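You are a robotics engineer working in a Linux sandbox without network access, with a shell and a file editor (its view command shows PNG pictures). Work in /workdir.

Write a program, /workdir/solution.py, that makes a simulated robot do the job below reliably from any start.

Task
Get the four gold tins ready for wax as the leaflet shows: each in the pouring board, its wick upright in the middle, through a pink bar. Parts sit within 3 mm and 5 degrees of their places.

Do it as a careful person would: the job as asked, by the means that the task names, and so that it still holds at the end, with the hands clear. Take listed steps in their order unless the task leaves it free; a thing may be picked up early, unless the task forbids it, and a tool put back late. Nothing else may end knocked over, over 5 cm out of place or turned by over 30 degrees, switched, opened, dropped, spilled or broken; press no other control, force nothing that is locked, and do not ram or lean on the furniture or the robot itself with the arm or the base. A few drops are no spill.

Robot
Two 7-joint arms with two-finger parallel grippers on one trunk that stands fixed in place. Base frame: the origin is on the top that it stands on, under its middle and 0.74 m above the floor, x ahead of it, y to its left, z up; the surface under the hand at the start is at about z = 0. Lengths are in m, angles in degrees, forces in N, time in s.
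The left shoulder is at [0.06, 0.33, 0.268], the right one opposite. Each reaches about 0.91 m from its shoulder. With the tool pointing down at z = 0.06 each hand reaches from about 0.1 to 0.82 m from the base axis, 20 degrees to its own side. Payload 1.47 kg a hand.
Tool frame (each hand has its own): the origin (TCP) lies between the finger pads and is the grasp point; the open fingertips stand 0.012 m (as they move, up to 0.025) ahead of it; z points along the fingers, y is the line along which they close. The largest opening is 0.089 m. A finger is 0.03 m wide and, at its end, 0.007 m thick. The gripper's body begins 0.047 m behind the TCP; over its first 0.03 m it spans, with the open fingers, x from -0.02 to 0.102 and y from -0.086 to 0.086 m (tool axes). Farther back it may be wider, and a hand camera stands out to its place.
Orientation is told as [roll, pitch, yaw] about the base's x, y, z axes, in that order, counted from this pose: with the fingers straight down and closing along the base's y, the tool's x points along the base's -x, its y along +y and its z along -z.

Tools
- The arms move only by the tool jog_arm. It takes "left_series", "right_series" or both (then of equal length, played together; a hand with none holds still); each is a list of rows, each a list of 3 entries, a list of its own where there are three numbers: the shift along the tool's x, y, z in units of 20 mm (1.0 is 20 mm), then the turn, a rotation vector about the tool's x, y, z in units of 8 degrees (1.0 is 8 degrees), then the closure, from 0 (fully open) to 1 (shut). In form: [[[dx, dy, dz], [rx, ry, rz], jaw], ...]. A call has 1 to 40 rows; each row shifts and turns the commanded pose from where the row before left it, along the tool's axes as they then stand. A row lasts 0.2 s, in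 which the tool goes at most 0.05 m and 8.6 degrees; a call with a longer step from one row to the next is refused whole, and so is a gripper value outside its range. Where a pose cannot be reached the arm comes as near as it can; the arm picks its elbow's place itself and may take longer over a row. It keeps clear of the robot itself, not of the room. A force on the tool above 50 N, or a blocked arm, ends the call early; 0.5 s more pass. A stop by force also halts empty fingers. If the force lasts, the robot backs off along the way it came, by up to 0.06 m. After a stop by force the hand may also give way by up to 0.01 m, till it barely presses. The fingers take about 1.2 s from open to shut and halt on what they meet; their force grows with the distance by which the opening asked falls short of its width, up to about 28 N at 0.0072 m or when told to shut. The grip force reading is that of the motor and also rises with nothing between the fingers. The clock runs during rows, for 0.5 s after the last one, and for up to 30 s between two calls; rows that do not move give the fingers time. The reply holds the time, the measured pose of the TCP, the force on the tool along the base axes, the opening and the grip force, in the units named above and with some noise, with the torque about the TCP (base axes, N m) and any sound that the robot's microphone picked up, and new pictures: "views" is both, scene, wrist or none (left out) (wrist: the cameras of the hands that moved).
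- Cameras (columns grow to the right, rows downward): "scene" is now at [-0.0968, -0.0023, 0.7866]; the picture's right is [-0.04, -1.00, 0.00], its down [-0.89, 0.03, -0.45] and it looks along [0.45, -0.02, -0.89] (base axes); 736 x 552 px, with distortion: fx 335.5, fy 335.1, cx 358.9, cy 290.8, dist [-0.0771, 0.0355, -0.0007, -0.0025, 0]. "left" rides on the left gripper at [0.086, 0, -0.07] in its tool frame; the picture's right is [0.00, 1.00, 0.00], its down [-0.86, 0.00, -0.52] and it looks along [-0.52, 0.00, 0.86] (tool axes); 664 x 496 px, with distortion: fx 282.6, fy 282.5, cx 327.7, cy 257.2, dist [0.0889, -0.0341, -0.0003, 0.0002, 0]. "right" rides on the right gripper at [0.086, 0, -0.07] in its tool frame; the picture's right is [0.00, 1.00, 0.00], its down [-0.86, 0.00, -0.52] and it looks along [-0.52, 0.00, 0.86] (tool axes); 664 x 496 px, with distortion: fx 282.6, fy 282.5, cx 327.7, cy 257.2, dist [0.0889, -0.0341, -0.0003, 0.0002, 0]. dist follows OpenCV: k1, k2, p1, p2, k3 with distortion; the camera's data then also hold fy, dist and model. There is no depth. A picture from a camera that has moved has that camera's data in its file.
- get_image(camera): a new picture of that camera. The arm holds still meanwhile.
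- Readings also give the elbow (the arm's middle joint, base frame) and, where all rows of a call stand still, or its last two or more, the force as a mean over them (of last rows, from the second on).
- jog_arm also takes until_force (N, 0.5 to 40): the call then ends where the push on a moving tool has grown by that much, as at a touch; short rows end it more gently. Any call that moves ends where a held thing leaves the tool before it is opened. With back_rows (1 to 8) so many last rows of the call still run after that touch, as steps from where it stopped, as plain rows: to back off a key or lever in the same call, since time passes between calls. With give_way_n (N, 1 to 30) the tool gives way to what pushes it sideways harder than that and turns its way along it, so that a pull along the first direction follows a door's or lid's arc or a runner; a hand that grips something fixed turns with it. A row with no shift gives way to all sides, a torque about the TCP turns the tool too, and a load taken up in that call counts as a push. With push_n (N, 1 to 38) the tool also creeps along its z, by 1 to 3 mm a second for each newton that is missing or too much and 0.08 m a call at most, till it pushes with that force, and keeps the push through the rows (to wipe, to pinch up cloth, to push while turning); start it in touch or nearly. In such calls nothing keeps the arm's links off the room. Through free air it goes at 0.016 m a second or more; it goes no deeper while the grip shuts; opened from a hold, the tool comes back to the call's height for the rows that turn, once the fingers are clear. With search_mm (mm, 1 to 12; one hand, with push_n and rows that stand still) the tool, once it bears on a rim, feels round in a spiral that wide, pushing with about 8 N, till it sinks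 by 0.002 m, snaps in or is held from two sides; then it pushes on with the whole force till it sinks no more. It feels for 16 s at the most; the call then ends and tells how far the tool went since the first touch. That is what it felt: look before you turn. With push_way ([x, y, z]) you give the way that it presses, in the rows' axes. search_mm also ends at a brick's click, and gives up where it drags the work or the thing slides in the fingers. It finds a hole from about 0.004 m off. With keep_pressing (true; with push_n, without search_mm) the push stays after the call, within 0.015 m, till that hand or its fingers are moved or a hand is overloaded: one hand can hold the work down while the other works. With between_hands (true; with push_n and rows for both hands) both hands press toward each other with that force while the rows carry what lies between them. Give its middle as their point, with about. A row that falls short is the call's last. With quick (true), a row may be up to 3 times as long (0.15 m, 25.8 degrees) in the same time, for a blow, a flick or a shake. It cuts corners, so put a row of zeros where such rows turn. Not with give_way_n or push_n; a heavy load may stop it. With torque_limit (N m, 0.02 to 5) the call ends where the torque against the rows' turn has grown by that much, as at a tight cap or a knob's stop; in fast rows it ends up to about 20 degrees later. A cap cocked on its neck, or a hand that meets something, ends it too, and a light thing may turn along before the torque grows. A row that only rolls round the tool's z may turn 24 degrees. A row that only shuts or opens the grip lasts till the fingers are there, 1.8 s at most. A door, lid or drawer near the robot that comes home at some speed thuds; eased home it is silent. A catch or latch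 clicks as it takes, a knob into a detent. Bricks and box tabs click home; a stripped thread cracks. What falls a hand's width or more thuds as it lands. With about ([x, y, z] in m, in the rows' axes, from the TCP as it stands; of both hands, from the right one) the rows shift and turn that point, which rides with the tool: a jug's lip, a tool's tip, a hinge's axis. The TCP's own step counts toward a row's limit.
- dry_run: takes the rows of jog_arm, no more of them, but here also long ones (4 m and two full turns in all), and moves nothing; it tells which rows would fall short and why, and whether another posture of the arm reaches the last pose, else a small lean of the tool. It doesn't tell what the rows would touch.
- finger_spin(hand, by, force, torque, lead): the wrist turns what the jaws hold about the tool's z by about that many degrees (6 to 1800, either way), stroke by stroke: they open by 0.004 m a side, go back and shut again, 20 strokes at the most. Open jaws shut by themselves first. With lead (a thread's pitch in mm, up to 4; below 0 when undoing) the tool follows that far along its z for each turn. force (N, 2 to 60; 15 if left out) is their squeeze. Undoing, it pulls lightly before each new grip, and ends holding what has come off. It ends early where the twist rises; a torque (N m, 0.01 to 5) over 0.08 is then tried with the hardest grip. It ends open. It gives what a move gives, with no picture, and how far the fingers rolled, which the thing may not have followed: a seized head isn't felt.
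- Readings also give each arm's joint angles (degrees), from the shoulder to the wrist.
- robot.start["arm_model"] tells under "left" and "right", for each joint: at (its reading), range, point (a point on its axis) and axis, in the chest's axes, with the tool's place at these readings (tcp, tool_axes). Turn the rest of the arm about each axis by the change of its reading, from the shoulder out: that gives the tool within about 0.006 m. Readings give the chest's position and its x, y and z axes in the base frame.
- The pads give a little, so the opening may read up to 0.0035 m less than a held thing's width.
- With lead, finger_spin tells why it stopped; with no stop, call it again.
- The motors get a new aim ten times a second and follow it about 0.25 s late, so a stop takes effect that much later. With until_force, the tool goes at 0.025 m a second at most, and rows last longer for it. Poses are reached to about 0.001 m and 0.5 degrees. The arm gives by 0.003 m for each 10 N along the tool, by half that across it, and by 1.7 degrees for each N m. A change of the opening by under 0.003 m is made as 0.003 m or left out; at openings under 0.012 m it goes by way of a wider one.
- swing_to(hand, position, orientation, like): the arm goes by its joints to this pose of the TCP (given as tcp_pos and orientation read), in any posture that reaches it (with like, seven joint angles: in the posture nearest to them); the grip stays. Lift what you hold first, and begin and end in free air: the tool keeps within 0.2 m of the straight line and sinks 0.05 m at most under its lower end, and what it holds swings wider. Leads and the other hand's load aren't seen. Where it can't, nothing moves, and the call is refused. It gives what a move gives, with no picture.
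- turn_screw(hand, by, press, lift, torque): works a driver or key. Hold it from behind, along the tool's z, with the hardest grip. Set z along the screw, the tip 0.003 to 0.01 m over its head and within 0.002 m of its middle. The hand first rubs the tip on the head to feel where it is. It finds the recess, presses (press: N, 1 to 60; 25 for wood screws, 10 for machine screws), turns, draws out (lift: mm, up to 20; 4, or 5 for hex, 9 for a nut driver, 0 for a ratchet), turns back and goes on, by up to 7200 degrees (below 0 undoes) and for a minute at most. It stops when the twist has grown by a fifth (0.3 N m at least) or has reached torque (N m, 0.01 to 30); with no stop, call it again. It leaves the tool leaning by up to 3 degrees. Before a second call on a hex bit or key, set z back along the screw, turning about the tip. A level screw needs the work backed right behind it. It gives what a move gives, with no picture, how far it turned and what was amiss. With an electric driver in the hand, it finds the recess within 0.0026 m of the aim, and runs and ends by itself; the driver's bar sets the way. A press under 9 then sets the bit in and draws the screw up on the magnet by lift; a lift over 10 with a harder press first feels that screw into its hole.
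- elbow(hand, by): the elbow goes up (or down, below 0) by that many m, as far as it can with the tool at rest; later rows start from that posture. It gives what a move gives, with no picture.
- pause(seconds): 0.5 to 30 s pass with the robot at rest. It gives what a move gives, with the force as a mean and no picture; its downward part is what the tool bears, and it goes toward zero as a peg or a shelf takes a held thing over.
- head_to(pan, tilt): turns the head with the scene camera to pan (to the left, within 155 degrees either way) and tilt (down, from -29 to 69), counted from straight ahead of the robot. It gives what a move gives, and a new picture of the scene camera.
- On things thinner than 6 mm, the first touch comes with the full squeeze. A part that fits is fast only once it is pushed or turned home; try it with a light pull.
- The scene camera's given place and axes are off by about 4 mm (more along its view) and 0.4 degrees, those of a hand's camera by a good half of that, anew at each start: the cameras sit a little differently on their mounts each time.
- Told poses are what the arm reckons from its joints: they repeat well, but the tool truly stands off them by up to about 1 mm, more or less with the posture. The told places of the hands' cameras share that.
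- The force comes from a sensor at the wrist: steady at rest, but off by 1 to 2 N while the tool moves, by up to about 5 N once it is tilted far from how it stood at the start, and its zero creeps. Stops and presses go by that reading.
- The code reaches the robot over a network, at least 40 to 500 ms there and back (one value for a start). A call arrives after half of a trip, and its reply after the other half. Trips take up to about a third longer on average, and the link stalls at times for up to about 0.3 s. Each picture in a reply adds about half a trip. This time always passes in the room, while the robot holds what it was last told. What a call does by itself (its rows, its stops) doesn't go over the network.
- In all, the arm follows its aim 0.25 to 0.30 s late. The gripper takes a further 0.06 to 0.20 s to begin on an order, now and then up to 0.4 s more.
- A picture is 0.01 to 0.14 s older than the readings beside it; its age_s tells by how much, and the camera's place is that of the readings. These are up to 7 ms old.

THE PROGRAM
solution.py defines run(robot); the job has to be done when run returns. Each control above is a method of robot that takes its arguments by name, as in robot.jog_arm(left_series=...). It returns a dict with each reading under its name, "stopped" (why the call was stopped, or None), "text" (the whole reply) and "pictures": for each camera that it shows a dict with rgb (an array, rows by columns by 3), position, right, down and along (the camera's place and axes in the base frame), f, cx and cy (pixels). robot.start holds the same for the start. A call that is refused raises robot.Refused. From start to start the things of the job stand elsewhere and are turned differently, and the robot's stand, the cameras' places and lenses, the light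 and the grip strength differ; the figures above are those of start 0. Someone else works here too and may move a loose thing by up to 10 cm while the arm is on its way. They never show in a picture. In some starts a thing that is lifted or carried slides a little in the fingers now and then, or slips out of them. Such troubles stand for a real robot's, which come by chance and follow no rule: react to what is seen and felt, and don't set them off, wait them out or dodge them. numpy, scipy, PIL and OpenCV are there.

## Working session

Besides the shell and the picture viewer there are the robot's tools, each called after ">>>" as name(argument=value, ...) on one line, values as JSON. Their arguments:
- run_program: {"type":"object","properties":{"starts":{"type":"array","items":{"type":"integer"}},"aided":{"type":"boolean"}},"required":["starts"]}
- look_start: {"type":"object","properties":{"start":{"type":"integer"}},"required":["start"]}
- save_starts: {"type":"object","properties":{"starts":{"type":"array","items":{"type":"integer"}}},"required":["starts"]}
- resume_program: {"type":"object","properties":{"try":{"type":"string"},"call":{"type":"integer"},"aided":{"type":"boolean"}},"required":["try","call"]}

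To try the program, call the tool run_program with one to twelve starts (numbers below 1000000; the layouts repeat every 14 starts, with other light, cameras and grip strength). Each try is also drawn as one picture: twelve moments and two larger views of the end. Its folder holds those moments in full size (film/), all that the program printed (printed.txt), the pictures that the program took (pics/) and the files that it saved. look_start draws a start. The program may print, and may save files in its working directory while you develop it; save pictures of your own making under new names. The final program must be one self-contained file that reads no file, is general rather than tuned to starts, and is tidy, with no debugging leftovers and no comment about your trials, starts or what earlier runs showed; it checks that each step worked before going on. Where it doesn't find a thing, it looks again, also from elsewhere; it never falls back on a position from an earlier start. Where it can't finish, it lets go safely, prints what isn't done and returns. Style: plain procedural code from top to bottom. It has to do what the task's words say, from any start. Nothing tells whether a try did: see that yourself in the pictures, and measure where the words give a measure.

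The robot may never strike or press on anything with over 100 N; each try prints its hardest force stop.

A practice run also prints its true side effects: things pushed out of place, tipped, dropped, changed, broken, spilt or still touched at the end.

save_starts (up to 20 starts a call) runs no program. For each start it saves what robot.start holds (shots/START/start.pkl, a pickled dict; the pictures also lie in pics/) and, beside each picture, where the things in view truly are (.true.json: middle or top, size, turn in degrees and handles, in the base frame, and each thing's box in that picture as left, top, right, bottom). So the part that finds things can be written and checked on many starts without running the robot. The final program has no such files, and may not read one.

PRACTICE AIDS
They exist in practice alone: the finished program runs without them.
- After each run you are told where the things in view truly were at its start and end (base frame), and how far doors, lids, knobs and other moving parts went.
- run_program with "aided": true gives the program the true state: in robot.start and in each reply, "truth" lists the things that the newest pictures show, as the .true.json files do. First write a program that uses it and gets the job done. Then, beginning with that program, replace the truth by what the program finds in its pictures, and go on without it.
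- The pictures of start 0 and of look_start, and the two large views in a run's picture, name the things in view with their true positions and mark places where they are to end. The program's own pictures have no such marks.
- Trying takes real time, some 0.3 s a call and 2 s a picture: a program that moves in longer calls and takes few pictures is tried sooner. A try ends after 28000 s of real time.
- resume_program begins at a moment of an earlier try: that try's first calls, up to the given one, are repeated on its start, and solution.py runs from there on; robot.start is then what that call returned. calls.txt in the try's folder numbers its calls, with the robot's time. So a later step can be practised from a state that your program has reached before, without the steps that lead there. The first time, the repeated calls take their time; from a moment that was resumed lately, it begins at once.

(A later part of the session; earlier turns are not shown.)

View /tmp/a.png

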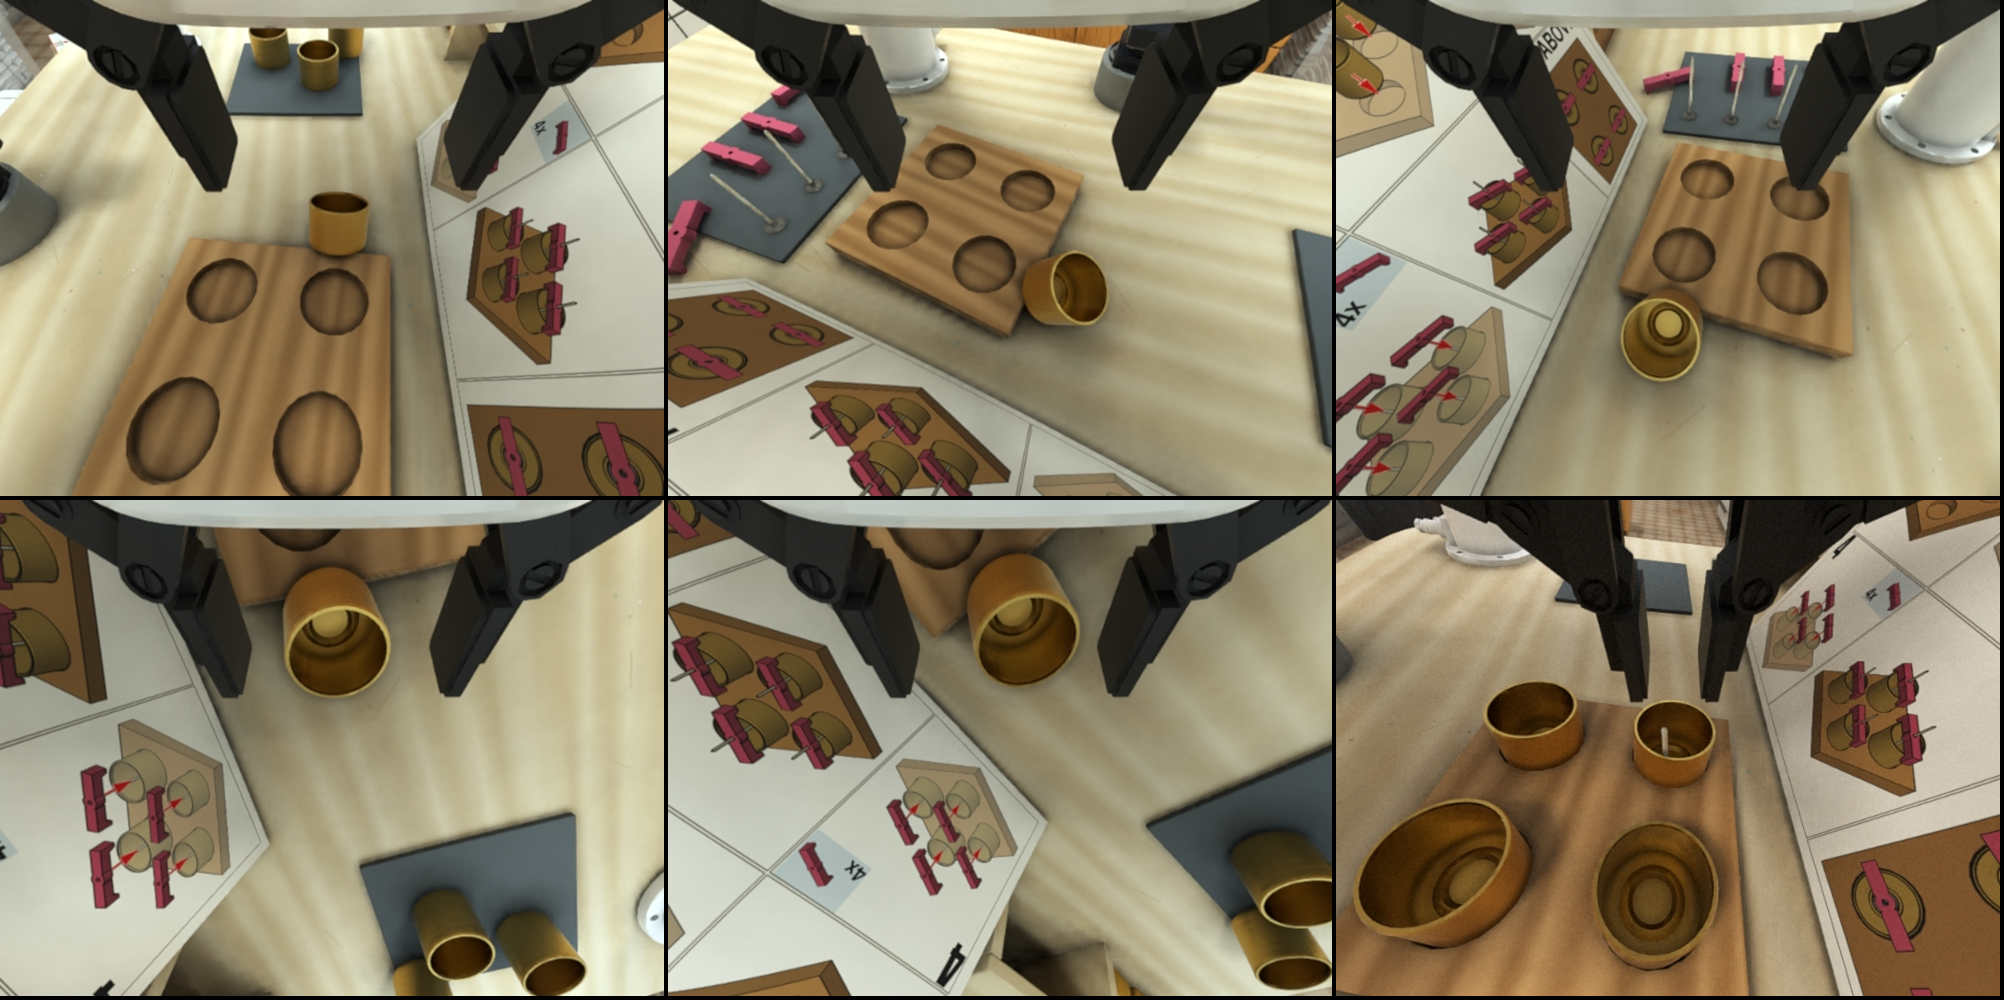

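```bash
cd /workdir/dev; wc -l *.py; cat build.sh; cat p1_motion.py p0_parts.py
```

```text
    38 base.py
    37 cam.py
    41 drops.py
    39 e1.py
    73 e2.py
   106 e3.py
    16 e4.py
    19 faults.py
    47 lib.py
    95 p0_parts.py
   196 p1_motion.py
   173 p2_vision.py
   275 p2b_find.py
   252 p3_plan.py
   453 p4_task.py
    11 psheet.py
    11 sheet.py
    78 wrap.py
  1960 total
#!/bin/bash
# usage: build.sh [extra files...]  -> solution.py
cd /workdir/dev
cat p1_motion.py p0_parts.py p2_vision.py p2b_find.py p3_plan.py p4_task.py "$@" > ../solution.py
python -m py_compile ../solution.py && wc -l ../solution.py; rm -rf ../__pycache__
from itertools import combinations, permutations

import cv2
import numpy as np
from scipy.ndimage import maximum_filter1d
from scipy.spatial import cKDTree
from scipy.spatial.distance import cdist
from scipy.spatial.transform import Rotation

# ---------------------------------------------------------------- poses

UP = np.array([0.0, 0.0, 1.0])
DOWN = np.diag([-1.0, 1.0, -1.0])


def frame(position=(0, 0, 0), axes=None):
    pose = np.eye(4)
    pose[:3, 3] = position
    if axes is not None:
        pose[:3, :3] = axes
    return pose


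def turn(vector):
    """The rotation matrix of a rotation vector in radians."""
    return cv2.Rodrigues(np.asarray(vector, float))[0]


def turn_of(axes):
    return Rotation.from_matrix(axes).as_rotvec()


def spin(degrees):
    return turn(UP * np.radians(degrees))


def place(pose, points):
    return np.asarray(points, float) @ pose[:3, :3].T + pose[:3, 3]


def shifted(pose, shift):
    return frame(pose[:3, 3] + shift, pose[:3, :3])


def unit(vectors):
    return vectors / np.maximum(np.linalg.norm(vectors, axis=-1, keepdims=True), 1e-12)


def lean_to(axis):
    """The shortest rotation vector that takes the vertical to this axis."""
    side = np.array([-axis[1], axis[0], 0.0])
    size = np.linalg.norm(side)
    return np.arctan2(size, axis[2]) * (side / size if size > 1e-9 else np.array([1.0, 0.0, 0.0]))


def tilt_of(axis):
    return np.degrees(np.arccos(np.clip(axis[2], -1, 1)))


def heading(vector):
    return np.degrees(np.arctan2(vector[1], vector[0]))


def wrapped(angle, period=360.0):
    return (angle + period / 2) % period - period / 2


def distance(a, b):
    return float(np.linalg.norm(a[:3, 3] - b[:3, 3]))


def angle_between(a, b):
    return float(np.degrees(np.linalg.norm(turn_of(a[:3, :3].T @ b[:3, :3]))))


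def ring(radius, z, count):
    angle = np.arange(count) * 2 * np.pi / count
    return np.c_[radius * np.cos(angle), radius * np.sin(angle), np.full(count, z)]


def lattice(xs, ys, zs):
    return np.stack(np.meshgrid(xs, ys, zs, indexing="ij"), -1).reshape(-1, 3)


def mirrored(solids, axis):
    return [solid * np.where(np.arange(3) == axis, side, 1) for side in (1, -1) for solid in solids]


def nudged(pose, pivot, change):
    """The pose shifted by change[:3] (m) and turned about the pivot by change[3:] (degrees)."""
    rotation = turn(np.radians(change[3:]))
    return frame(pivot + change[:3] + rotation @ (pose[:3, 3] - pivot), rotation @ pose[:3, :3])


# ---------------------------------------------------------------- the arms

HANDS = ("left", "right")
SHOULDER = {"left": np.array([0.06, 0.33, 0.268]), "right": np.array([0.06, -0.33, 0.268])}
OPEN = 0.0888
FLANGE = 0.247
WRIST_OFFSET = 0.076
TRAVEL_Z = 0.15

state = {}


def tool_at(x, y, z, yaw, lean=(0, 0, 0)):
    return frame((x, y, z), turn(lean) @ spin(yaw) @ DOWN)


def measured(hand):
    reply = state["reply"]
    axes = Rotation.from_euler("xyz", reply[hand + "_orientation"], degrees=True).as_matrix()
    return frame(reply[hand + "_tcp_pos"], axes @ DOWN)


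def opening(hand):
    return state["reply"][hand + "_gripper_width"]


def tool_angles(hand, pose):
    """The tool's lean, the arm's bearing, and the tool's twist (0 to 360) counted from that bearing."""
    lean = lean_to(-pose[:3, 2])
    yaw = heading(-turn(-lean) @ pose[:3, 0])
    bearing = heading(pose[:3, 3] - FLANGE * pose[:3, 2] - SHOULDER[hand])
    return lean, bearing, (yaw - bearing) % 360


def wrist_reach(hand, pose):
    """How far the wrist joint is from the shoulder."""
    along = pose[:3, 2]
    out = pose[:3, 3] - FLANGE * along - SHOULDER[hand]
    return np.hypot(out @ along, np.linalg.norm(np.cross(out, along)) - WRIST_OFFSET)


def route(hand, start, goal):
    """Poses along a straight line, turning the way that the last joint allows."""
    lean0, bearing0, twist0 = tool_angles(hand, start)
    lean1, bearing1, twist1 = tool_angles(hand, goal)
    yaw0, yaw1 = bearing0 + twist0, bearing1 + twist1
    angle = abs(yaw1 - yaw0) + np.degrees(np.linalg.norm(lean1 - lean0))
    count = int(max(1, np.ceil(distance(start, goal) / 0.035), np.ceil(angle / 8.0)))
    poses = []
    for s in np.arange(1, count + 1) / count:
        position = start[:3, 3] + s * (goal[:3, 3] - start[:3, 3])
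        poses.append(tool_at(*position, yaw0 + s * (yaw1 - yaw0), lean0 + s * (lean1 - lean0)))
    return poses


def line(start, goal, step=0.03):
    """Poses along a straight line with the shortest turn."""
    rotation = turn_of(goal[:3, :3] @ start[:3, :3].T)
    count = int(max(1, np.ceil(distance(start, goal) / step), np.ceil(np.degrees(np.linalg.norm(rotation)) / 8.0)))
    return [frame(start[:3, 3] + s * (goal[:3, 3] - start[:3, 3]), turn(s * rotation) @ start[:3, :3])
            for s in np.arange(1, count + 1) / count]


def rows_for(hand, poses):
    rows, before = [], state["aim"][hand]
    for pose in poses:
        step = np.linalg.inv(before) @ pose
        rows.append([(step[:3, 3] / 0.02).tolist(), (np.degrees(turn_of(step[:3, :3])) / 8).tolist(), state["jaw"][hand]])
        before = pose
    return rows


def follow(hand, poses, **options):
    """Run the tool through these poses. Returns why it stopped short, or None."""
    for first in range(0, len(poses), 40):
        part = poses[first:first + 40]
        state["reply"] = state["robot"].jog_arm(**{hand + "_series": rows_for(hand, part)}, **options)
        now, stopped = measured(hand), state["reply"]["stopped"]
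        if stopped or distance(now, part[-1]) > 0.004 or angle_between(now, part[-1]) > 2:
            state["aim"][hand] = now
            return stopped or "fell short"
        state["aim"][hand] = shifted(part[-1], 0.25 * (now[:3, 3] - part[-1][:3, 3]))
    return None


def slide(hand, goal, step=0.03, **options):
    return follow(hand, line(state["aim"][hand], goal, step), **options)


def set_jaw(hand, width):
    state["jaw"][hand] = float(np.clip(1 - width / OPEN, 0, 1))
    follow(hand, [state["aim"][hand]])


def reachable(hand, *legs):
    """Whether the arm can run through these lists of poses, one after the other, from where it is."""
    kept = [pose for leg in legs for pose in leg[::-1][::int(np.ceil(len(leg) / (40 // len(legs))))][::-1]]
    try:
        reply = state["robot"].dry_run(**{hand + "_series": rows_for(hand, kept)})
    except state["robot"].Refused:
        return False
    return "fall short" not in reply["text"]


# ---------------------------------------------------------------- the things, each in its own frame (origin under its middle)

KINDS = ("tin", "wick", "bar")
HEIGHT = {"tin": 0.042, "wick": 0.073, "bar": 0.0155}
TIN_RADIUS, TAB_RADIUS, TAB_THICKNESS, STEM_RADIUS = 0.028, 0.010, 0.001, 0.0015
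BAR_HALF, BAR_SIDE, BOSS_RADIUS, FOOT_HEIGHT = 0.0357, 0.0069, 0.0085, 0.0055
POCKETS = np.array([[0.048, 0.048], [-0.048, 0.048], [0.048, -0.048], [-0.048, -0.048]])
SEATED_Z = {"tin": 0.012, "wick": 0.016, "bar": 0.0485}
SLABS = {"board": (0.095, 0.095, 0.022), "tin mat": (0.095, 0.090, 0.006), "wick mat": (0.115, 0.095, 0.006)}
LEAFLET_HALF, LEAFLET_HEIGHT, LEAFLET_SLOPE = 0.21, 0.265, 0.51

STEM = np.vstack([ring(STEM_RADIUS, z, 8) for z in (0.016, HEIGHT["wick"])])
STEM_END = np.vstack([ring(STEM_RADIUS, z, 8) for z in (0.052, HEIGHT["wick"])])
TAB = np.vstack([ring(TAB_RADIUS, z, 24) for z in (0, TAB_THICKNESS)])
MOUTH = ring(0.0259, 0.0417, 36)
POCKET_RIMS = [ring(0.029, SLABS["board"][2], 36) + [x, y, 0] for x, y in POCKETS]
BOARD_EDGE = np.vstack([lattice([0.095], np.linspace(-0.095, 0.087, 24), [SLABS["board"][2]]) @ spin(yaw) for yaw in (0, 90, 180, 270)])
SHEET = np.array([[LEAFLET_SLOPE * z, y, z] for y in np.linspace(-1, 1, 5) * LEAFLET_HALF for z in (0.002, LEAFLET_HEIGHT)])
SOLIDS = {
    "tin": [np.vstack([ring(0.0255, 0, 36), ring(0.0275, 0.002, 36), ring(TIN_RADIUS, HEIGHT["tin"], 36)])],
    "wick": [np.vstack([STEM, ring(0.002, 0, 8)]), TAB],
    "bar": [lattice([-BAR_HALF, 0, BAR_HALF], [-BAR_SIDE, BAR_SIDE], [FOOT_HEIGHT, 0.0153]),
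            np.vstack([ring(0.0088, z, 20) for z in (FOOT_HEIGHT, 0.0153)]),
            *mirrored([np.vstack([lattice([0.0313, BAR_HALF], [-BAR_SIDE, BAR_SIDE], [0]),
                                  lattice([0.0278, BAR_HALF], [-BAR_SIDE, BAR_SIDE], [0.0064])])], 0)],
    **{name: [lattice(np.linspace(-x, x, 5), np.linspace(-y, y, 5), [0, z])] for name, (x, y, z) in SLABS.items()},
}
CLOUD = {
    "tin": np.vstack([ring(TIN_RADIUS, z, count) for z, count in ((0.002, 24), (0.015, 24), (0.029, 24), (0.042, 48))]),
    "wick": np.vstack([ring(TAB_RADIUS, 0.0005, 12), lattice([0], [0], np.linspace(0.005, HEIGHT["wick"], 14))]),
    "bar": lattice(np.linspace(-BAR_HALF, BAR_HALF, 11), [-BAR_SIDE, BAR_SIDE], [0, HEIGHT["bar"]]),
}
FINGERS = mirrored([lattice([-0.0146, 0.0146], [0.0446, 0.0466], [-0.025, 0.0111]),
                    lattice([-0.0147, 0.0147], [0.0464, 0.0524], [-0.0055, 0.0113]),
                    lattice([-0.0147, 0.0147], [0.0464, 0.0533], [-0.025, -0.0055])], 1)
FINGER_LINKS = mirrored([lattice([-0.02, 0.016], [0.0484, 0.08], [-0.05, -0.022])], 1)


def middle_of(kind, pose):
    return place(pose, UP * HEIGHT[kind] / 2)


def resting(kind, axes, spot):
    """The pose of a part, turned like this, that rests with its middle over this spot of a level surface."""
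    lowest = (np.vstack(SOLIDS[kind]) @ axes[2]).min()
    return frame(spot - np.r_[axes[:2, 2] * HEIGHT[kind] / 2, lowest], axes)


def ground(points, margin=0.0):
    """The height of the table, mat or board under these points."""
    height = np.zeros(points.shape[:-1])
    for name, pose in state["slabs"].items():
        local = np.abs((points[..., :2] - pose[:2, 3]) @ pose[:2, :2])
        height = np.maximum(height, SLABS[name][2] * (local < np.add(SLABS[name][:2], margin)).all(-1))
    return height


def fingertip(width):
    """How far the fingertips stand ahead of the TCP at this opening."""
    return 0.012 + np.sqrt(0.055 ** 2 - (0.0355 - (OPEN - width) / 2) ** 2) - 0.042


def hand_boxes(narrow, wide):
    """Boxes (tool frame, one side of y) round the hand as it opens from narrow to wide."""
    tip = fingertip(narrow)
    return np.array([
        [[-0.015, narrow / 2, tip - 0.050], [0.015, wide / 2 + 0.009, tip]],
        [[-0.020, narrow / 2, -0.080], [0.020, wide / 2 + 0.028, tip - 0.042]],
        [[-0.020, narrow / 2, -0.090], [0.020, 0.060 + 0.3 * wide, tip - 0.056]],
        [[-0.022, 0.0, -0.090], [0.022, 0.052, -0.047]],
        [[-0.040, 0.0, -0.160], [0.040, 0.052, -0.085]],
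        [[-0.048, 0.0, -0.300], [0.048, 0.048, -0.160]],
        [[0.069, 0.0, -0.090], [0.103, 0.014, -0.052]],
        [[0.030, 0.0, -0.140], [0.090, 0.006, -0.075]]])


def room_gap(points):
    """How far these points are in front of the leaflet, the shelves beside it and the wall behind."""
    local = place(np.linalg.inv(state["leaflet"]), points)
    sheet = (LEAFLET_SLOPE * local[..., 2] - local[..., 0]) * 0.89
    sheet = np.maximum(sheet, np.maximum(np.abs(local[..., 1]) - LEAFLET_HALF, local[..., 2] - LEAFLET_HEIGHT) - 0.005)
    back = state["leaflet"][0, 3]
    shelves = np.maximum(back + 0.055 - points[..., 0], points[..., 2] - 0.12)
    return np.minimum(np.minimum(sheet, shelves), back + 0.17 - points[..., 0])


def body_gap(points):
    """About how far these points are from the arms' bases and the head's post."""
    gap = np.hypot(points[..., 0] - 0.03, points[..., 1]) - 0.06
    radius = np.interp(points[..., 2], [0.12, 0.22], [0.065, 0.105])
    for shoulder in SHOULDER.values():
        gap = np.minimum(gap, np.linalg.norm(points[..., :2] - shoulder[:2], axis=-1) - radius)
    return gap
```

```bash
cd /workdir/dev; cat p2_vision.py p2b_find.py
```

```text
# ---------------------------------------------------------------- pictures

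CAMERA_MOUNT = frame([0.086, 0, -0.07], Rotation.from_euler("YZ", [-31.2, 90], degrees=True).as_matrix())


def view_of(camera, picture):
    """A picture with its camera's pose, its colour maps and the pixels that the hand hides."""
    rgb = cv2.GaussianBlur(picture["rgb"].astype(np.float32), (0, 0), 0.7)
    logs = np.log(cv2.GaussianBlur(rgb, (0, 0), 0.6) + 6)
    behind = np.log(cv2.medianBlur(rgb.astype(np.uint8), 25).astype(np.float32) + 6)
    light, warm, tone = np.log(rgb.mean(2) + 6), logs[..., 0] - logs[..., 2], logs @ np.float32([-1, 2, -1])
    view = {"dist": picture["dist"], "focus": np.array([picture["f"], picture["fy"]]),
            "middle": np.array([picture["cx"], picture["cy"]]), "hidden": np.zeros(light.shape, np.float32),
            "rgb": rgb, "colour": logs / 0.3, "dark": -light / 0.2, "warm": warm / 0.2, "cool": -warm / 0.2,
            "pale": (light - 0.5 * warm) / 0.2, "thin": np.linalg.norm(logs - behind, axis=2) / 0.25,
            "gold": np.clip((tone - 0.2) / 0.22, 0, 1), "pink": np.clip((-tone - 0.25) / 0.4, 0, 1)}
    view["streak"] = 1.5 * ridges(view, 15)
    if camera == "scene":
        axes = np.array([picture["right"], picture["down"], picture["along"]], float).T
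        view["pose"] = frame(picture["position"], Rotation.from_matrix(axes).as_matrix())
        return view
    view["tool"], width = measured(camera), opening(camera)
    view["pose"] = view["tool"] @ state["mount"][camera]
    boxes = [lattice(*(np.linspace(low, high, 4) for low, high in box.T)) for box in hand_boxes(width, width)[:4]]
    return masked(view, [(view["tool"], mirrored(boxes, 1))], 3)


def ridges(view, width):
    """By how much each pixel is paler or cooler than its surroundings, in strips narrower than this."""
    disc = cv2.getStructuringElement(cv2.MORPH_ELLIPSE, (width, width))
    pale, cool = (cv2.morphologyEx(view[key], cv2.MORPH_TOPHAT, disc) for key in ("pale", "cool"))
    return np.maximum(pale, 0.7 * cool)


def look(camera):
    return view_of(camera, state["robot"].get_image(camera=camera)["pictures"][camera])


def project(view, points):
    local = (points - view["pose"][:3, 3]) @ view["pose"][:3, :3]
    flat = local[..., :2] / np.maximum(local[..., 2:], 0.01)
    x, y = np.clip(flat[..., 0], -1.6, 1.6), np.clip(flat[..., 1], -1.6, 1.6)
    k1, k2, p1, p2, k3 = view["dist"]
    r2 = np.minimum(x * x + y * y, 2.4)
    bend = np.stack([2 * p1 * x * y + p2 * (r2 + 2 * x * x), p1 * (r2 + 2 * y * y) + 2 * p2 * x * y], -1)
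    return (flat * (1 + r2 * (k1 + r2 * (k2 + r2 * k3)))[..., None] + bend) * view["focus"] + view["middle"]


def sight_lines(view, pixels):
    """The directions in which the camera sees these pixels."""
    lens = np.array([[view["focus"][0], 0, view["middle"][0]], [0, view["focus"][1], view["middle"][1]], [0, 0, 1]])
    flat = cv2.undistortPoints(pixels.reshape(-1, 1, 2).astype(float), lens, np.array(view["dist"], float))[:, 0]
    return (np.c_[flat, np.ones(len(flat))] @ view["pose"][:3, :3].T).reshape(*pixels.shape[:-1], 3)


def sample(image, pixels, outside=0.0):
    spots = np.clip(pixels, -9, 2000).astype(np.float32)
    return np.concatenate([cv2.remap(image, spots[first:first + 30000], None, cv2.INTER_LINEAR, borderValue=outside)
                           for first in range(0, len(spots), 30000)])


def masked(view, bodies, margin):
    """The view with the pixels hidden that these (pose, convex solids) cover, and a margin round them."""
    image = view["hidden"].copy()
    for pose, solids in bodies:
        for solid in solids:
            points = place(pose, solid)
            if np.max((points - view["pose"][:3, 3]) @ view["pose"][:3, 2]) > 0.02:
                hull = cv2.convexHull(np.clip(project(view, points), -3000, 3000).round().astype(np.int32))
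                cv2.fillConvexPoly(image, hull, 1.0)
                cv2.polylines(image, [hull], True, 1.0, 2 * margin)
    return {**view, "hidden": image}


def unmasked(view):
    return {**view, "hidden": 0 * view["hidden"]}


def behind_tins(view, points):
    """Which of these points the wall of a standing tin hides from the camera."""
    camera, hidden = view["pose"][:3, 3], np.zeros(points.shape[:-1], bool)
    for tin in [thing["pose"] for thing in state["things"] if thing["kind"] == "tin" and thing["pose"][2, 2] > 0.9]:
        top = place(tin, UP * HEIGHT["tin"])
        near = points[..., :2] - top[:2]
        run = (camera - points)[..., :2] * np.clip((top[2] - points[..., 2:]) / (camera[2] - points[..., 2:] + 1e-9), 0, 1)
        share = np.clip(-(near * run).sum(-1) / ((run * run).sum(-1) + 1e-12), 0, 1)
        least, *ends = (np.linalg.norm(near + run * s, axis=-1) for s in (share[..., None], 0, 1))
        hidden |= (least < TIN_RADIUS - 0.0005) & (np.maximum(*ends) > TIN_RADIUS - 0.0025) & (points[..., 2] < top[2] - 0.008)
    return hidden


def outline(view, pose, solids):
    """Points (in the part's frame) on the outline of these convex solids, with their outward normals in the picture."""
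    points, normals, hulls = [], [], []
    for solid in solids:
        pixels = project(view, place(pose, solid)).astype(np.float32)
        order = cv2.convexHull(pixels, returnPoints=False)[:, 0]
        closed = np.r_[order, order[0]]
        sides = np.diff(pixels[closed], axis=0)
        run = np.r_[0, np.cumsum(np.linalg.norm(sides, axis=1))]
        count = int(np.clip(run[-1] / 3, 8, 120))
        stops = (np.arange(count) + 0.5) * run[-1] / count
        points.append(np.stack([np.interp(stops, run, column) for column in solid[closed].T], 1))
        normals.append(unit(sides[np.clip(np.searchsorted(run, stops) - 1, 0, len(sides) - 1)][:, ::-1] * [1, -1]))
        hulls.append(pixels[order])
    owner = np.repeat(np.arange(len(solids)), [len(part) for part in points])
    points, normals = np.vstack(points), np.vstack(normals)
    beyond = project(view, place(pose, points)) + normals
    keep = np.ones(len(points), bool)
    for index, hull in enumerate(hulls):
        sides, arms = np.roll(hull, -1, 0) - hull, beyond[:, None] - hull
        keep &= (owner == index) | (sides[:, 0] * arms[..., 1] < sides[:, 1] * arms[..., 0]).any(1)
    return points[keep], normals[keep]


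def find_edges(view, pose, solids, feature, reach):
    """Look across the outline for where the feature falls off. Rows: point, normal, found pixel, strength, clear."""
    points, normals = outline(view, pose, solids)
    pixels = project(view, place(pose, points))
    steps = np.arange(-reach - 2, reach + 2.1, 0.5)
    across = pixels[:, None] + normals[:, None] * steps[:, None]
    profile, colours = sample(view[feature], across), sample(view["rgb"], across)
    clear = sample(view["hidden"], across, 1.0) == 0
    clear = clear[:, :-8] & clear[:, 8:] & clear[:, 4:-4]
    if feature != "gold":
        clear &= ~behind_tins(view, place(pose, points))[:, None]
    fall = profile[:, :-8] - profile[:, 8:]
    fall = np.clip(np.linalg.norm(fall, axis=2) if fall.ndim == 3 else fall, 0, 1) * clear
    slope = np.linalg.norm(colours[:, 5:-3] - colours[:, 3:-5], axis=2)
    score = fall * np.sqrt(slope)
    best = np.clip(np.argmax(score * np.exp(-0.7 * (steps[4:-4] / reach) ** 2), 1), 1, score.shape[1] - 2)
    rows = np.arange(len(points))
    before, peak, after = (score[rows, best + k] for k in (-1, 0, 1))
    offset = steps[4:-4][best] + 0.5 * np.clip(0.5 * (after - before) / np.maximum(2 * peak - before - after, 1e-6), -1, 1)
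    strength = np.clip(2 * fall[rows, best] - 0.4, 0, 1)
    return np.c_[points, normals, pixels + normals * offset[:, None], strength, clear[:, clear.shape[1] // 2]]


def edge_misses(view, pose, edges):
    return ((project(view, place(pose, edges[:, :3])) - edges[:, 5:7]) * edges[:, 3:5]).sum(1)


def adjust(arrange, count, shapes, reaches):
    """Fit `count` numbers, each about 1 at most, so that the shapes meet their edges in the pictures.

    arrange(numbers) gives a (view, pose) for each picture. Returns the numbers and, for each
    shape, how many outline points there are, how many are in clear view and how many lie on an edge."""
    numbers = np.zeros(count)
    for reach in reaches:
        found = [[find_edges(view, pose, solids, feature, reach) for feature, solids in shapes]
                 for view, pose in arrange(numbers)]
        edges = [np.vstack(parts) for parts in found]
        strength = np.concatenate([rows[:, 7] for rows in edges])

        def misses(trial):
            return np.concatenate([edge_misses(view, pose, rows) for (view, pose), rows in zip(arrange(trial), edges)])

        miss = misses(numbers)
        slopes = np.stack([(misses(numbers + 0.01 * nudge) - miss) / 0.01 for nudge in np.eye(count)], 1)
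        step = np.zeros(count)
        for width in (1.0, 0.5, 0.3, 0.2):
            weight = 0.3 * strength / (1 + ((miss + slopes @ step) / max(0.7, width * reach)) ** 2) ** 2
            weighted = slopes.T * weight
            step = -np.linalg.solve(weighted @ slopes + np.eye(count), weighted @ miss + numbers)
        numbers = numbers + step
    tally = np.zeros((len(shapes), 3))
    for (view, pose), parts in zip(arrange(numbers), found):
        for index, rows in enumerate(parts):
            met = rows[:, 7] * np.exp(-0.5 * (edge_misses(view, pose, rows) / 1.0) ** 2)
            tally[index] += len(rows), rows[:, 8].sum(), (met * rows[:, 8]).sum()
    return numbers, tally


# ---------------------------------------------------------------- finding things in pictures

CELL = 0.002
TABLE = lattice(np.arange(280) * CELL + 0.06, np.arange(-0.68, 0.68, CELL), [0.0]).reshape(280, -1, 3)
COLOUR = {"tin": "gold", "bar": "pink"}
NEEDED_MATCH = {"tin": 0.5, "wick": 0.45, "bar": 0.62}
COARSE, FINE = (12, 8, 5, 3, 2), (6, 4, 2, 2)


def calibrate(hand, view):
    """Find how the hand's camera sits on its mount, from the open fingers in its picture."""
    tool = view["tool"]
    fingers = masked(unmasked(view), [(tool, FINGER_LINKS)], 6)

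    def mount(numbers):
        return nudged(CAMERA_MOUNT, CAMERA_MOUNT[:3, 3], numbers * [0.003, 0.003, 0.003, 0.25, 0.25, 0.25])

    numbers, tally = adjust(lambda numbers: [({**fingers, "pose": tool @ mount(numbers)}, tool)],
                            6, [("dark", FINGERS)], (20, 14) + COARSE)
    state["mount"][hand] = mount(numbers)
    view["pose"] = tool @ state["mount"][hand]
    return tally[0, 2] > 0.7 * tally[0, 1]


def fit(views, shapes, pose, pivot, play, reaches, axes=np.eye(3)):
    """Shift and turn a thing, by about `play` (m, degrees) along and about these axes, onto its edges in the pictures."""

    def moved(numbers):
        change = numbers * play
        return nudged(pose, pivot, np.r_[axes @ change[:3], axes @ change[3:]])

    numbers, tally = adjust(lambda numbers: [(view, moved(numbers)) for view in views], 6, shapes, reaches)
    total, clear, met = tally.sum(0)
    return {"pose": moved(numbers), "seen": clear / total, "match": met / max(clear, 1), "strain": np.abs(numbers).max(),
            "matches": tally[:, 2] / np.maximum(tally[:, 1], 1)}


def shapes_of(kind, pose, views):
    """The outlines that show a part, each with the colour map that falls off across it."""
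    if kind == "bar":
        return [("pink", SOLIDS["bar"])]
    if kind == "wick":
        return [("thin" if pose[2, 2] > 0.3 else "streak", [STEM]), ("colour", [TAB])]
    mouth = place(pose, UP * HEIGHT["tin"])
    facing = min(unit(view["pose"][:3, 3] - mouth) @ pose[:3, 2] for view in views) > 0.25
    return [("dark", [MOUTH])] * int(facing) + [("gold", SOLIDS["tin"])] * int(not facing or pose[2, 2] < 0.7)


def fit_part(views, kind, pose, reaches=COARSE, play=None):
    if play is None:
        standing = kind == "wick" and pose[2, 2] > 0.99
        play = [0.008, 0.008, 0.0015, 1.5, 1.5, 1] if standing else [0.008, 0.008, 0.004, 6, 6, 15]
    found = fit(views, shapes_of(kind, pose, views), pose, middle_of(kind, pose), play, reaches)
    good = found["seen"] > 0.4 and found["match"] > NEEDED_MATCH[kind] and found["strain"] < 4
    if kind == "tin":
        inside = place(found["pose"], ring(0.02, 0.03, 12))[None]
        good = good and max(sample(view["gold"], project(view, inside)).mean() for view in views) > 0.35
    return {**found, "kind": kind, "good": good}


def bodies_of(things, kinds=KINDS, but=None):
    return [(thing["pose"], SOLIDS[thing["kind"]]) for thing in things if thing["kind"] in kinds and thing is not but]


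def from_above(views, key, points):
    """A map of the table: the least of the pictures' values at these points, and in how many pictures they show."""
    values, count = np.full(points.shape[:2], np.inf, np.float32), np.zeros(points.shape[:2], int)
    for view in views:
        pixels = project(view, points)
        clear = sample(view["hidden"], pixels, 1.0) == 0
        if key == "pink":
            clear &= ~behind_tins(view, points)
        values, count = np.where(clear, np.minimum(values, sample(view[key], pixels)), values), count + clear
    count *= (room_gap(points) > 0) & (body_gap(points) > -0.005)
    return np.where(count > 0, values, 0), count


def oblong_scores(plan, half_length, half_width, border, yaws):
    """For each yaw and each cell of a map: its mean inside an oblong there, less its mean on a border round it."""
    size = int(np.hypot(half_length + border, half_width + border) / CELL)
    cells = lattice(np.arange(-size, size + 1), np.arange(-size, size + 1), [0]).reshape(2 * size + 1, -1, 3) * CELL
    scores = []
    for yaw in yaws:
        out = (np.abs(cells @ spin(yaw))[..., :2] - [half_length, half_width]).max(-1)
        inside, around = out <= 0, (out > 0.002) & (out <= border)
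        scores.append(cv2.filter2D(plan, -1, inside / inside.sum() - around / around.sum(), borderType=cv2.BORDER_CONSTANT))
    return np.array(scores)


def find_slab(view, name, side=0):
    """The pose of the board, warmer in colour than the table, or of a cooler mat on that side (1 left, -1 right), or None."""
    length, width, height = SLABS[name]
    feature, yaws = ("warm", range(-42, 48, 6)) if name == "board" else ("cool", range(-90, 90, 9))
    plan, count = from_above([view], feature, TABLE + UP * height)
    clear = (count > 0) & (TABLE[..., 1] * side >= 0)
    best = 0.8, None
    for level in np.linspace(*np.percentile(plan[clear], [35, 97]), 7)[1:-1] if clear.any() else []:
        scores = oblong_scores(np.clip(3 * (plan - level), -1, 1) * clear, length, width, 0.016, yaws)
        turned, row, column = np.unravel_index(scores.argmax(), scores.shape)
        if scores.max() > best[0]:
            best = scores.max(), frame(TABLE[row, column], spin(yaws[turned]))
    if best[1] is None:
        return None
    found = fit([view], [(feature, SOLIDS[name])], best[1], best[1][:3, 3], [0.01, 0.01, 0, 0, 0, 5], COARSE)
    return found["pose"] if found["match"] > 0.3 else None


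def find_leaflet(view):
    """The pose of the leaflet's foot, which the hands have to keep off, or None."""
    along, up = np.linspace(-1, 1, 24) * LEAFLET_HALF, np.linspace(0.01, 0.25, 12)
    edge = np.vstack([lattice([0], along, [0.002]), *([LEAFLET_SLOPE, 0, 1] * up[:, None] + [0, y, 0] for y in along[[0, -1]])])
    inward = np.vstack([np.tile([0.45, 0, 0.89], (24, 1)), np.tile([0, 1, 0], (12, 1)), np.tile([0, -1, 0], (12, 1))]) * 0.005
    feet = lattice(np.arange(0.36, 0.62, 0.004), np.arange(-0.30, 0.20, 0.005), [0])
    scores = []
    for yaw in range(-12, 13, 2):
        inner, outer = (sample(view["pale"], project(view, feet[:, None] + (edge + s * inward) @ spin(yaw).T)) for s in (1, -1))
        score = np.clip(inner - outer, -0.5, 1).mean(1)
        scores.append((score.max(), yaw, *feet[score.argmax()]))
    score, yaw, *foot = max(scores)
    return frame(foot, spin(yaw)) if score > 0.3 else None


def overlaps(part, things):
    """Whether one of these things already is about where this part is."""
    room = {"tin": 0.04, "wick": 0.015, "bar": 0.011}[part["kind"]]
    middle = middle_of(part["kind"], part["pose"])
    return any(np.linalg.norm(middle_of(thing["kind"], thing["pose"]) - middle) < room
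               for thing in things if thing["kind"] == part["kind"])


def best_fit(views, kind, poses, known, least=0.0):
    """As a list of one or none, the best of the good fits from these poses that isn't one of the known things."""
    fits = [fit_part(views, kind, pose) for pose in poses]
    fits = [part for part in fits if part["good"] and part["match"] > least and not overlaps(part, known)]
    return sorted(fits, key=lambda part: 0.04 * part["strain"] - part["match"])[:1]


def level_guesses(kind, spot, yaw):
    """Groups of poses, the likelier first, in which a tin or a bar may rest at this spot."""
    if kind == "bar":
        return [[resting("bar", spin(yaw) @ turn([np.radians(roll), 0, 0]), spot) for roll in (0, 90, 180, -90)]]
    levels = [spot[2]] + [SEATED_Z["tin"]] * int(spot[2] > SEATED_Z["tin"])
    turns = [turn([np.pi, 0, 0])] + [spin(yaw) @ turn([np.pi / 2, 0, 0]) for yaw in range(0, 360, 30)]
    return [[frame(np.r_[spot[:2], z]) for z in levels], [resting("tin", axes, spot) for axes in turns]]


def find_level(views, kind, known):
    """Tins or bars, other than the known things, that rest on the table, a mat or the board."""
    base = TABLE + UP * ground(TABLE)[..., None]
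    level, size, yaws = (0.030, (0.020, 0.020, 0.014), [0]) if kind == "tin" else (0.010, (0.034, 0.006, 0.012), range(0, 180, 10))
    found, untried = [], np.ones(TABLE.shape[:2], bool)
    for _ in range(8):
        rest = [masked(view, bodies_of(known + found, [kind]), 2) for view in views]
        plan, count = from_above(rest, COLOUR[kind], base + UP * level)
        scores = (oblong_scores(plan, *size, yaws) + cv2.blur(plan, (5, 5))) * untried * (count > 1)
        if scores.max() < 1.0:
            break
        turned, row, column = np.unravel_index(scores.argmax(), scores.shape)
        untried &= np.linalg.norm(base - base[row, column], axis=2) > 0.025
        found += next(filter(None, (best_fit(rest, kind, poses, known + found, 0.7 * (kind == "bar"))
                                    for poses in level_guesses(kind, base[row, column], yaws[turned]))), [])
    return found


def find_slanted(views, kind, known):
    """A tin or a bar, other than the known things, at any slant and height: the largest lump of its colour."""
    views = [masked(view, bodies_of(known, [kind]) + [(state["leaflet"], [SHEET])], 2) for view in views]
    cells = np.concatenate([TABLE[::2, ::2] + UP * z for z in np.arange(0.004, 0.1, 0.004)])
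    cells = cells[sum(sample(view[COLOUR[kind]] - view["hidden"], project(view, cells)) > 0.5 for view in views) > 1]
    if len(cells) < 30:
        return []
    colour, count = from_above(views, COLOUR[kind], cells[:, None])
    lump = cells[((colour > 0.5) & (count > 1))[:, 0]]
    if len(lump) < 30:
        return []
    lump = lump[max(cKDTree(lump).query_ball_point(lump[::len(lump) // 30], 0.045), key=len)]
    middle = lump.mean(0)
    if kind == "tin":
        axes = np.vstack([ring(np.sin(tilt), np.cos(tilt), 8) for tilt in np.radians([20, 50, 90, 130, 160])])
        poses = [frame(middle, turn(lean_to(axis))) for axis in axes]
    else:
        length = np.linalg.svd(lump - middle, full_matrices=False)[2][0]
        poses = [frame(middle + shift * length, turn(lean_to(length)) @ spin(roll) @ turn([0, np.pi / 2, 0]))
                 for roll in range(0, 360, 45) for shift in (-0.01, 0, 0.01)]
    return best_fit(views, kind, [pose @ frame(-UP * HEIGHT[kind] / 2) for pose in poses], known)


def stem_scores(views, feet, axes):
    """How well a pale streak shows along each of these stems, and ends with it, in all the pictures."""
    lengths = np.r_[np.linspace(0.012, 0.064, 12), 0.068, 0.071, [HEIGHT["wick"]] * 3, 0, 0]
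    beyond = np.r_[[0] * 14, 1, 1.8, 2.6, -4, -5][:, None]
    points, scores, weights = feet[:, None] + axes[:, None] * lengths[:, None], [], []
    for view in views:
        pixels = project(view, points)
        run = pixels[:, 13:14] - pixels[:, :1]
        half = STEM_RADIUS * view["focus"][0] / np.linalg.norm(points - view["pose"][:3, 3], axis=2, keepdims=True) + 2
        pixels, across = pixels + unit(run) * half * beyond, unit(run[..., ::-1] * [1, -1]) * half
        pale, cool, dark = (np.array([sample(view[key], pixels + side * across) for side in (0, 1, -1)]) for key in ("pale", "cool", "dark"))
        streak = np.max([pale[0] - pale[1:].max(0), 0.7 * (cool[0] - cool[1:].max(0)), dark[1:].min(0) - dark[0],
                         (dark[0] - dark[1:].max(0)) * (axes[:, 2:] > 0.99)], 0)
        clear = (sample(view["hidden"], pixels, 1.0) == 0) & ~behind_tins(view, points)
        streak = np.sqrt(np.clip(streak, 0, 1)) * clear * (1 - sample(view["gold"], pixels))
        shown = clear[:, :14].mean(1)
        score = streak[:, :14].mean(1) / np.maximum(shown, 0.1) - 0.4 * streak[:, 14:17].mean(1) - 0.2 * streak[:, 17:].mean(1)
        scores.append(np.log(np.maximum(score, 0.02)))
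        weights.append(np.minimum(shown * np.linalg.norm(run[:, 0], axis=1) / 30, 1) ** 2)
    doubt = np.maximum(1.7 - np.sum(weights, 0), 0)
    return np.exp((np.sum(np.multiply(scores, weights), 0) + doubt * np.log(0.25)) / (np.sum(weights, 0) + doubt))


def streaks(view):
    """The lines of sight to both ends of the pale streaks in a picture."""
    marks = (ridges(view, 9) > 0.4) & (view["hidden"] == 0) & (view["gold"] < 0.5)
    lines = cv2.HoughLinesP(marks.astype(np.uint8), 1, np.pi / 180, 14, minLineLength=16, maxLineGap=3)
    ends = sight_lines(view, np.zeros((1, 2, 2)) if lines is None else lines.reshape(-1, 2, 2))
    spots = view["pose"][:3, 3] + ends[:, 0] * (view["pose"][2, 3] - 0.03) / np.maximum(-ends[:, 0, 2:], 0.01)
    return ends[(room_gap(spots) > -0.03) & (np.linalg.norm(spots - view["pose"][:3, 3], axis=1) < 0.45)]


def rods(views, segments):
    """The middles and axes of the rods in the room where a segment of one picture meets a segment of another."""
    found = []
    for (first, rays), (second, others) in permutations(zip(views, segments), 2):
        normals = np.cross(others[:, 0], others[:, 1])
        ranges = normals @ (second["pose"] - first["pose"])[:3, 3] / (rays @ normals.T + 1e-12)
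        found.append((first["pose"][:3, 3] + ranges[..., None] * rays[:, :, None]).swapaxes(1, 2).reshape(-1, 2, 3))
    ends = np.vstack(found)
    ends = ends[(np.abs(ends[..., 2] - 0.045) < 0.055).all(1) & (np.linalg.norm(ends[:, 0] - ends[:, 1], axis=1) < 0.09)]
    return ends.mean(1), unit(ends[:, 0] - ends[:, 1])


def tab_gap(feet, axes):
    """How far the tabs of such wicks would be off the table, the mat, the board or the floor of a tin."""
    lowest = feet - TAB_RADIUS * (UP - axes * axes[:, 2:])
    floor = ground(lowest)
    for tin in things_of("tin"):
        inside = np.linalg.norm((feet - tin["pose"][:3, 3])[:, :2], axis=1) < TIN_RADIUS
        floor[inside] = tin["pose"][2, 3] + SEATED_Z["wick"] - SEATED_Z["tin"]
    return np.abs(lowest[:, 2] - floor)


def wick_guesses(views):
    """Feet and axes of wicks that might stand, lean or lie where the pictures show thin things."""
    base = TABLE + UP * ground(TABLE)[..., None]
    thin = np.max([from_above(views, "thin", base + UP * level)[0] for level in (0.0, 0.02, 0.05)], 0)
    spots = base[(thin > 0.3) & (np.linalg.norm(base - views[0]["pose"][:3, 3], axis=2) < 0.45)]
    middles, axes = rods(views, [streaks(view) for view in views])
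    middles, axes = np.vstack([middles, middles]), np.vstack([axes, -axes])
    feet = (middles[:, None] - axes[:, None] * np.linspace(0.005, 0.065, 21)[:, None]).reshape(-1, 3)
    axes = np.repeat(axes, 21, 0)
    rests = (tab_gap(feet, axes) < 0.005) & (axes[:, 2] > -0.45)
    return np.vstack([UP, spots, feet[rests]]), np.vstack([UP, spots * 0 + UP, axes[rests]])


def find_wicks(views, kind, known):
    """Wicks in these pictures other than the known things, the likeliest first."""
    views = [masked(view, bodies_of(known, ["wick", "bar"]) + [(state["leaflet"], [SHEET])], 3) for view in views]
    feet, axes = wick_guesses(views)
    scores, found = stem_scores(views, feet, axes), []
    for _ in range(20):
        best = scores.argmax()
        if scores[best] < 0.25:
            break
        part = fit_part(views, kind, frame(feet[best], turn(lean_to(axes[best]))), (4, 3, 2, 2))
        foot, axis = part["pose"][None, :3, 3], part["pose"][None, :3, 2]
        part["worth"] = (stem_scores(views, foot, axis) * part["matches"].mean() / np.hypot(1, tab_gap(foot, axis) / 0.008)
                         * (1.75 if axis[0, 2] > 0.996 else 1))[0]
        scores[(np.linalg.norm(feet - feet[best], axis=1) < 0.008) & (axes @ axes[best] > 0.96)] = 0
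        found += [part] * int(part["good"] and part["worth"] > 0.5)
    kept = []
    for part in sorted(found, key=lambda part: -part["worth"]):
        kept += [part] * int(not overlaps(part, known + kept))
    return kept
```

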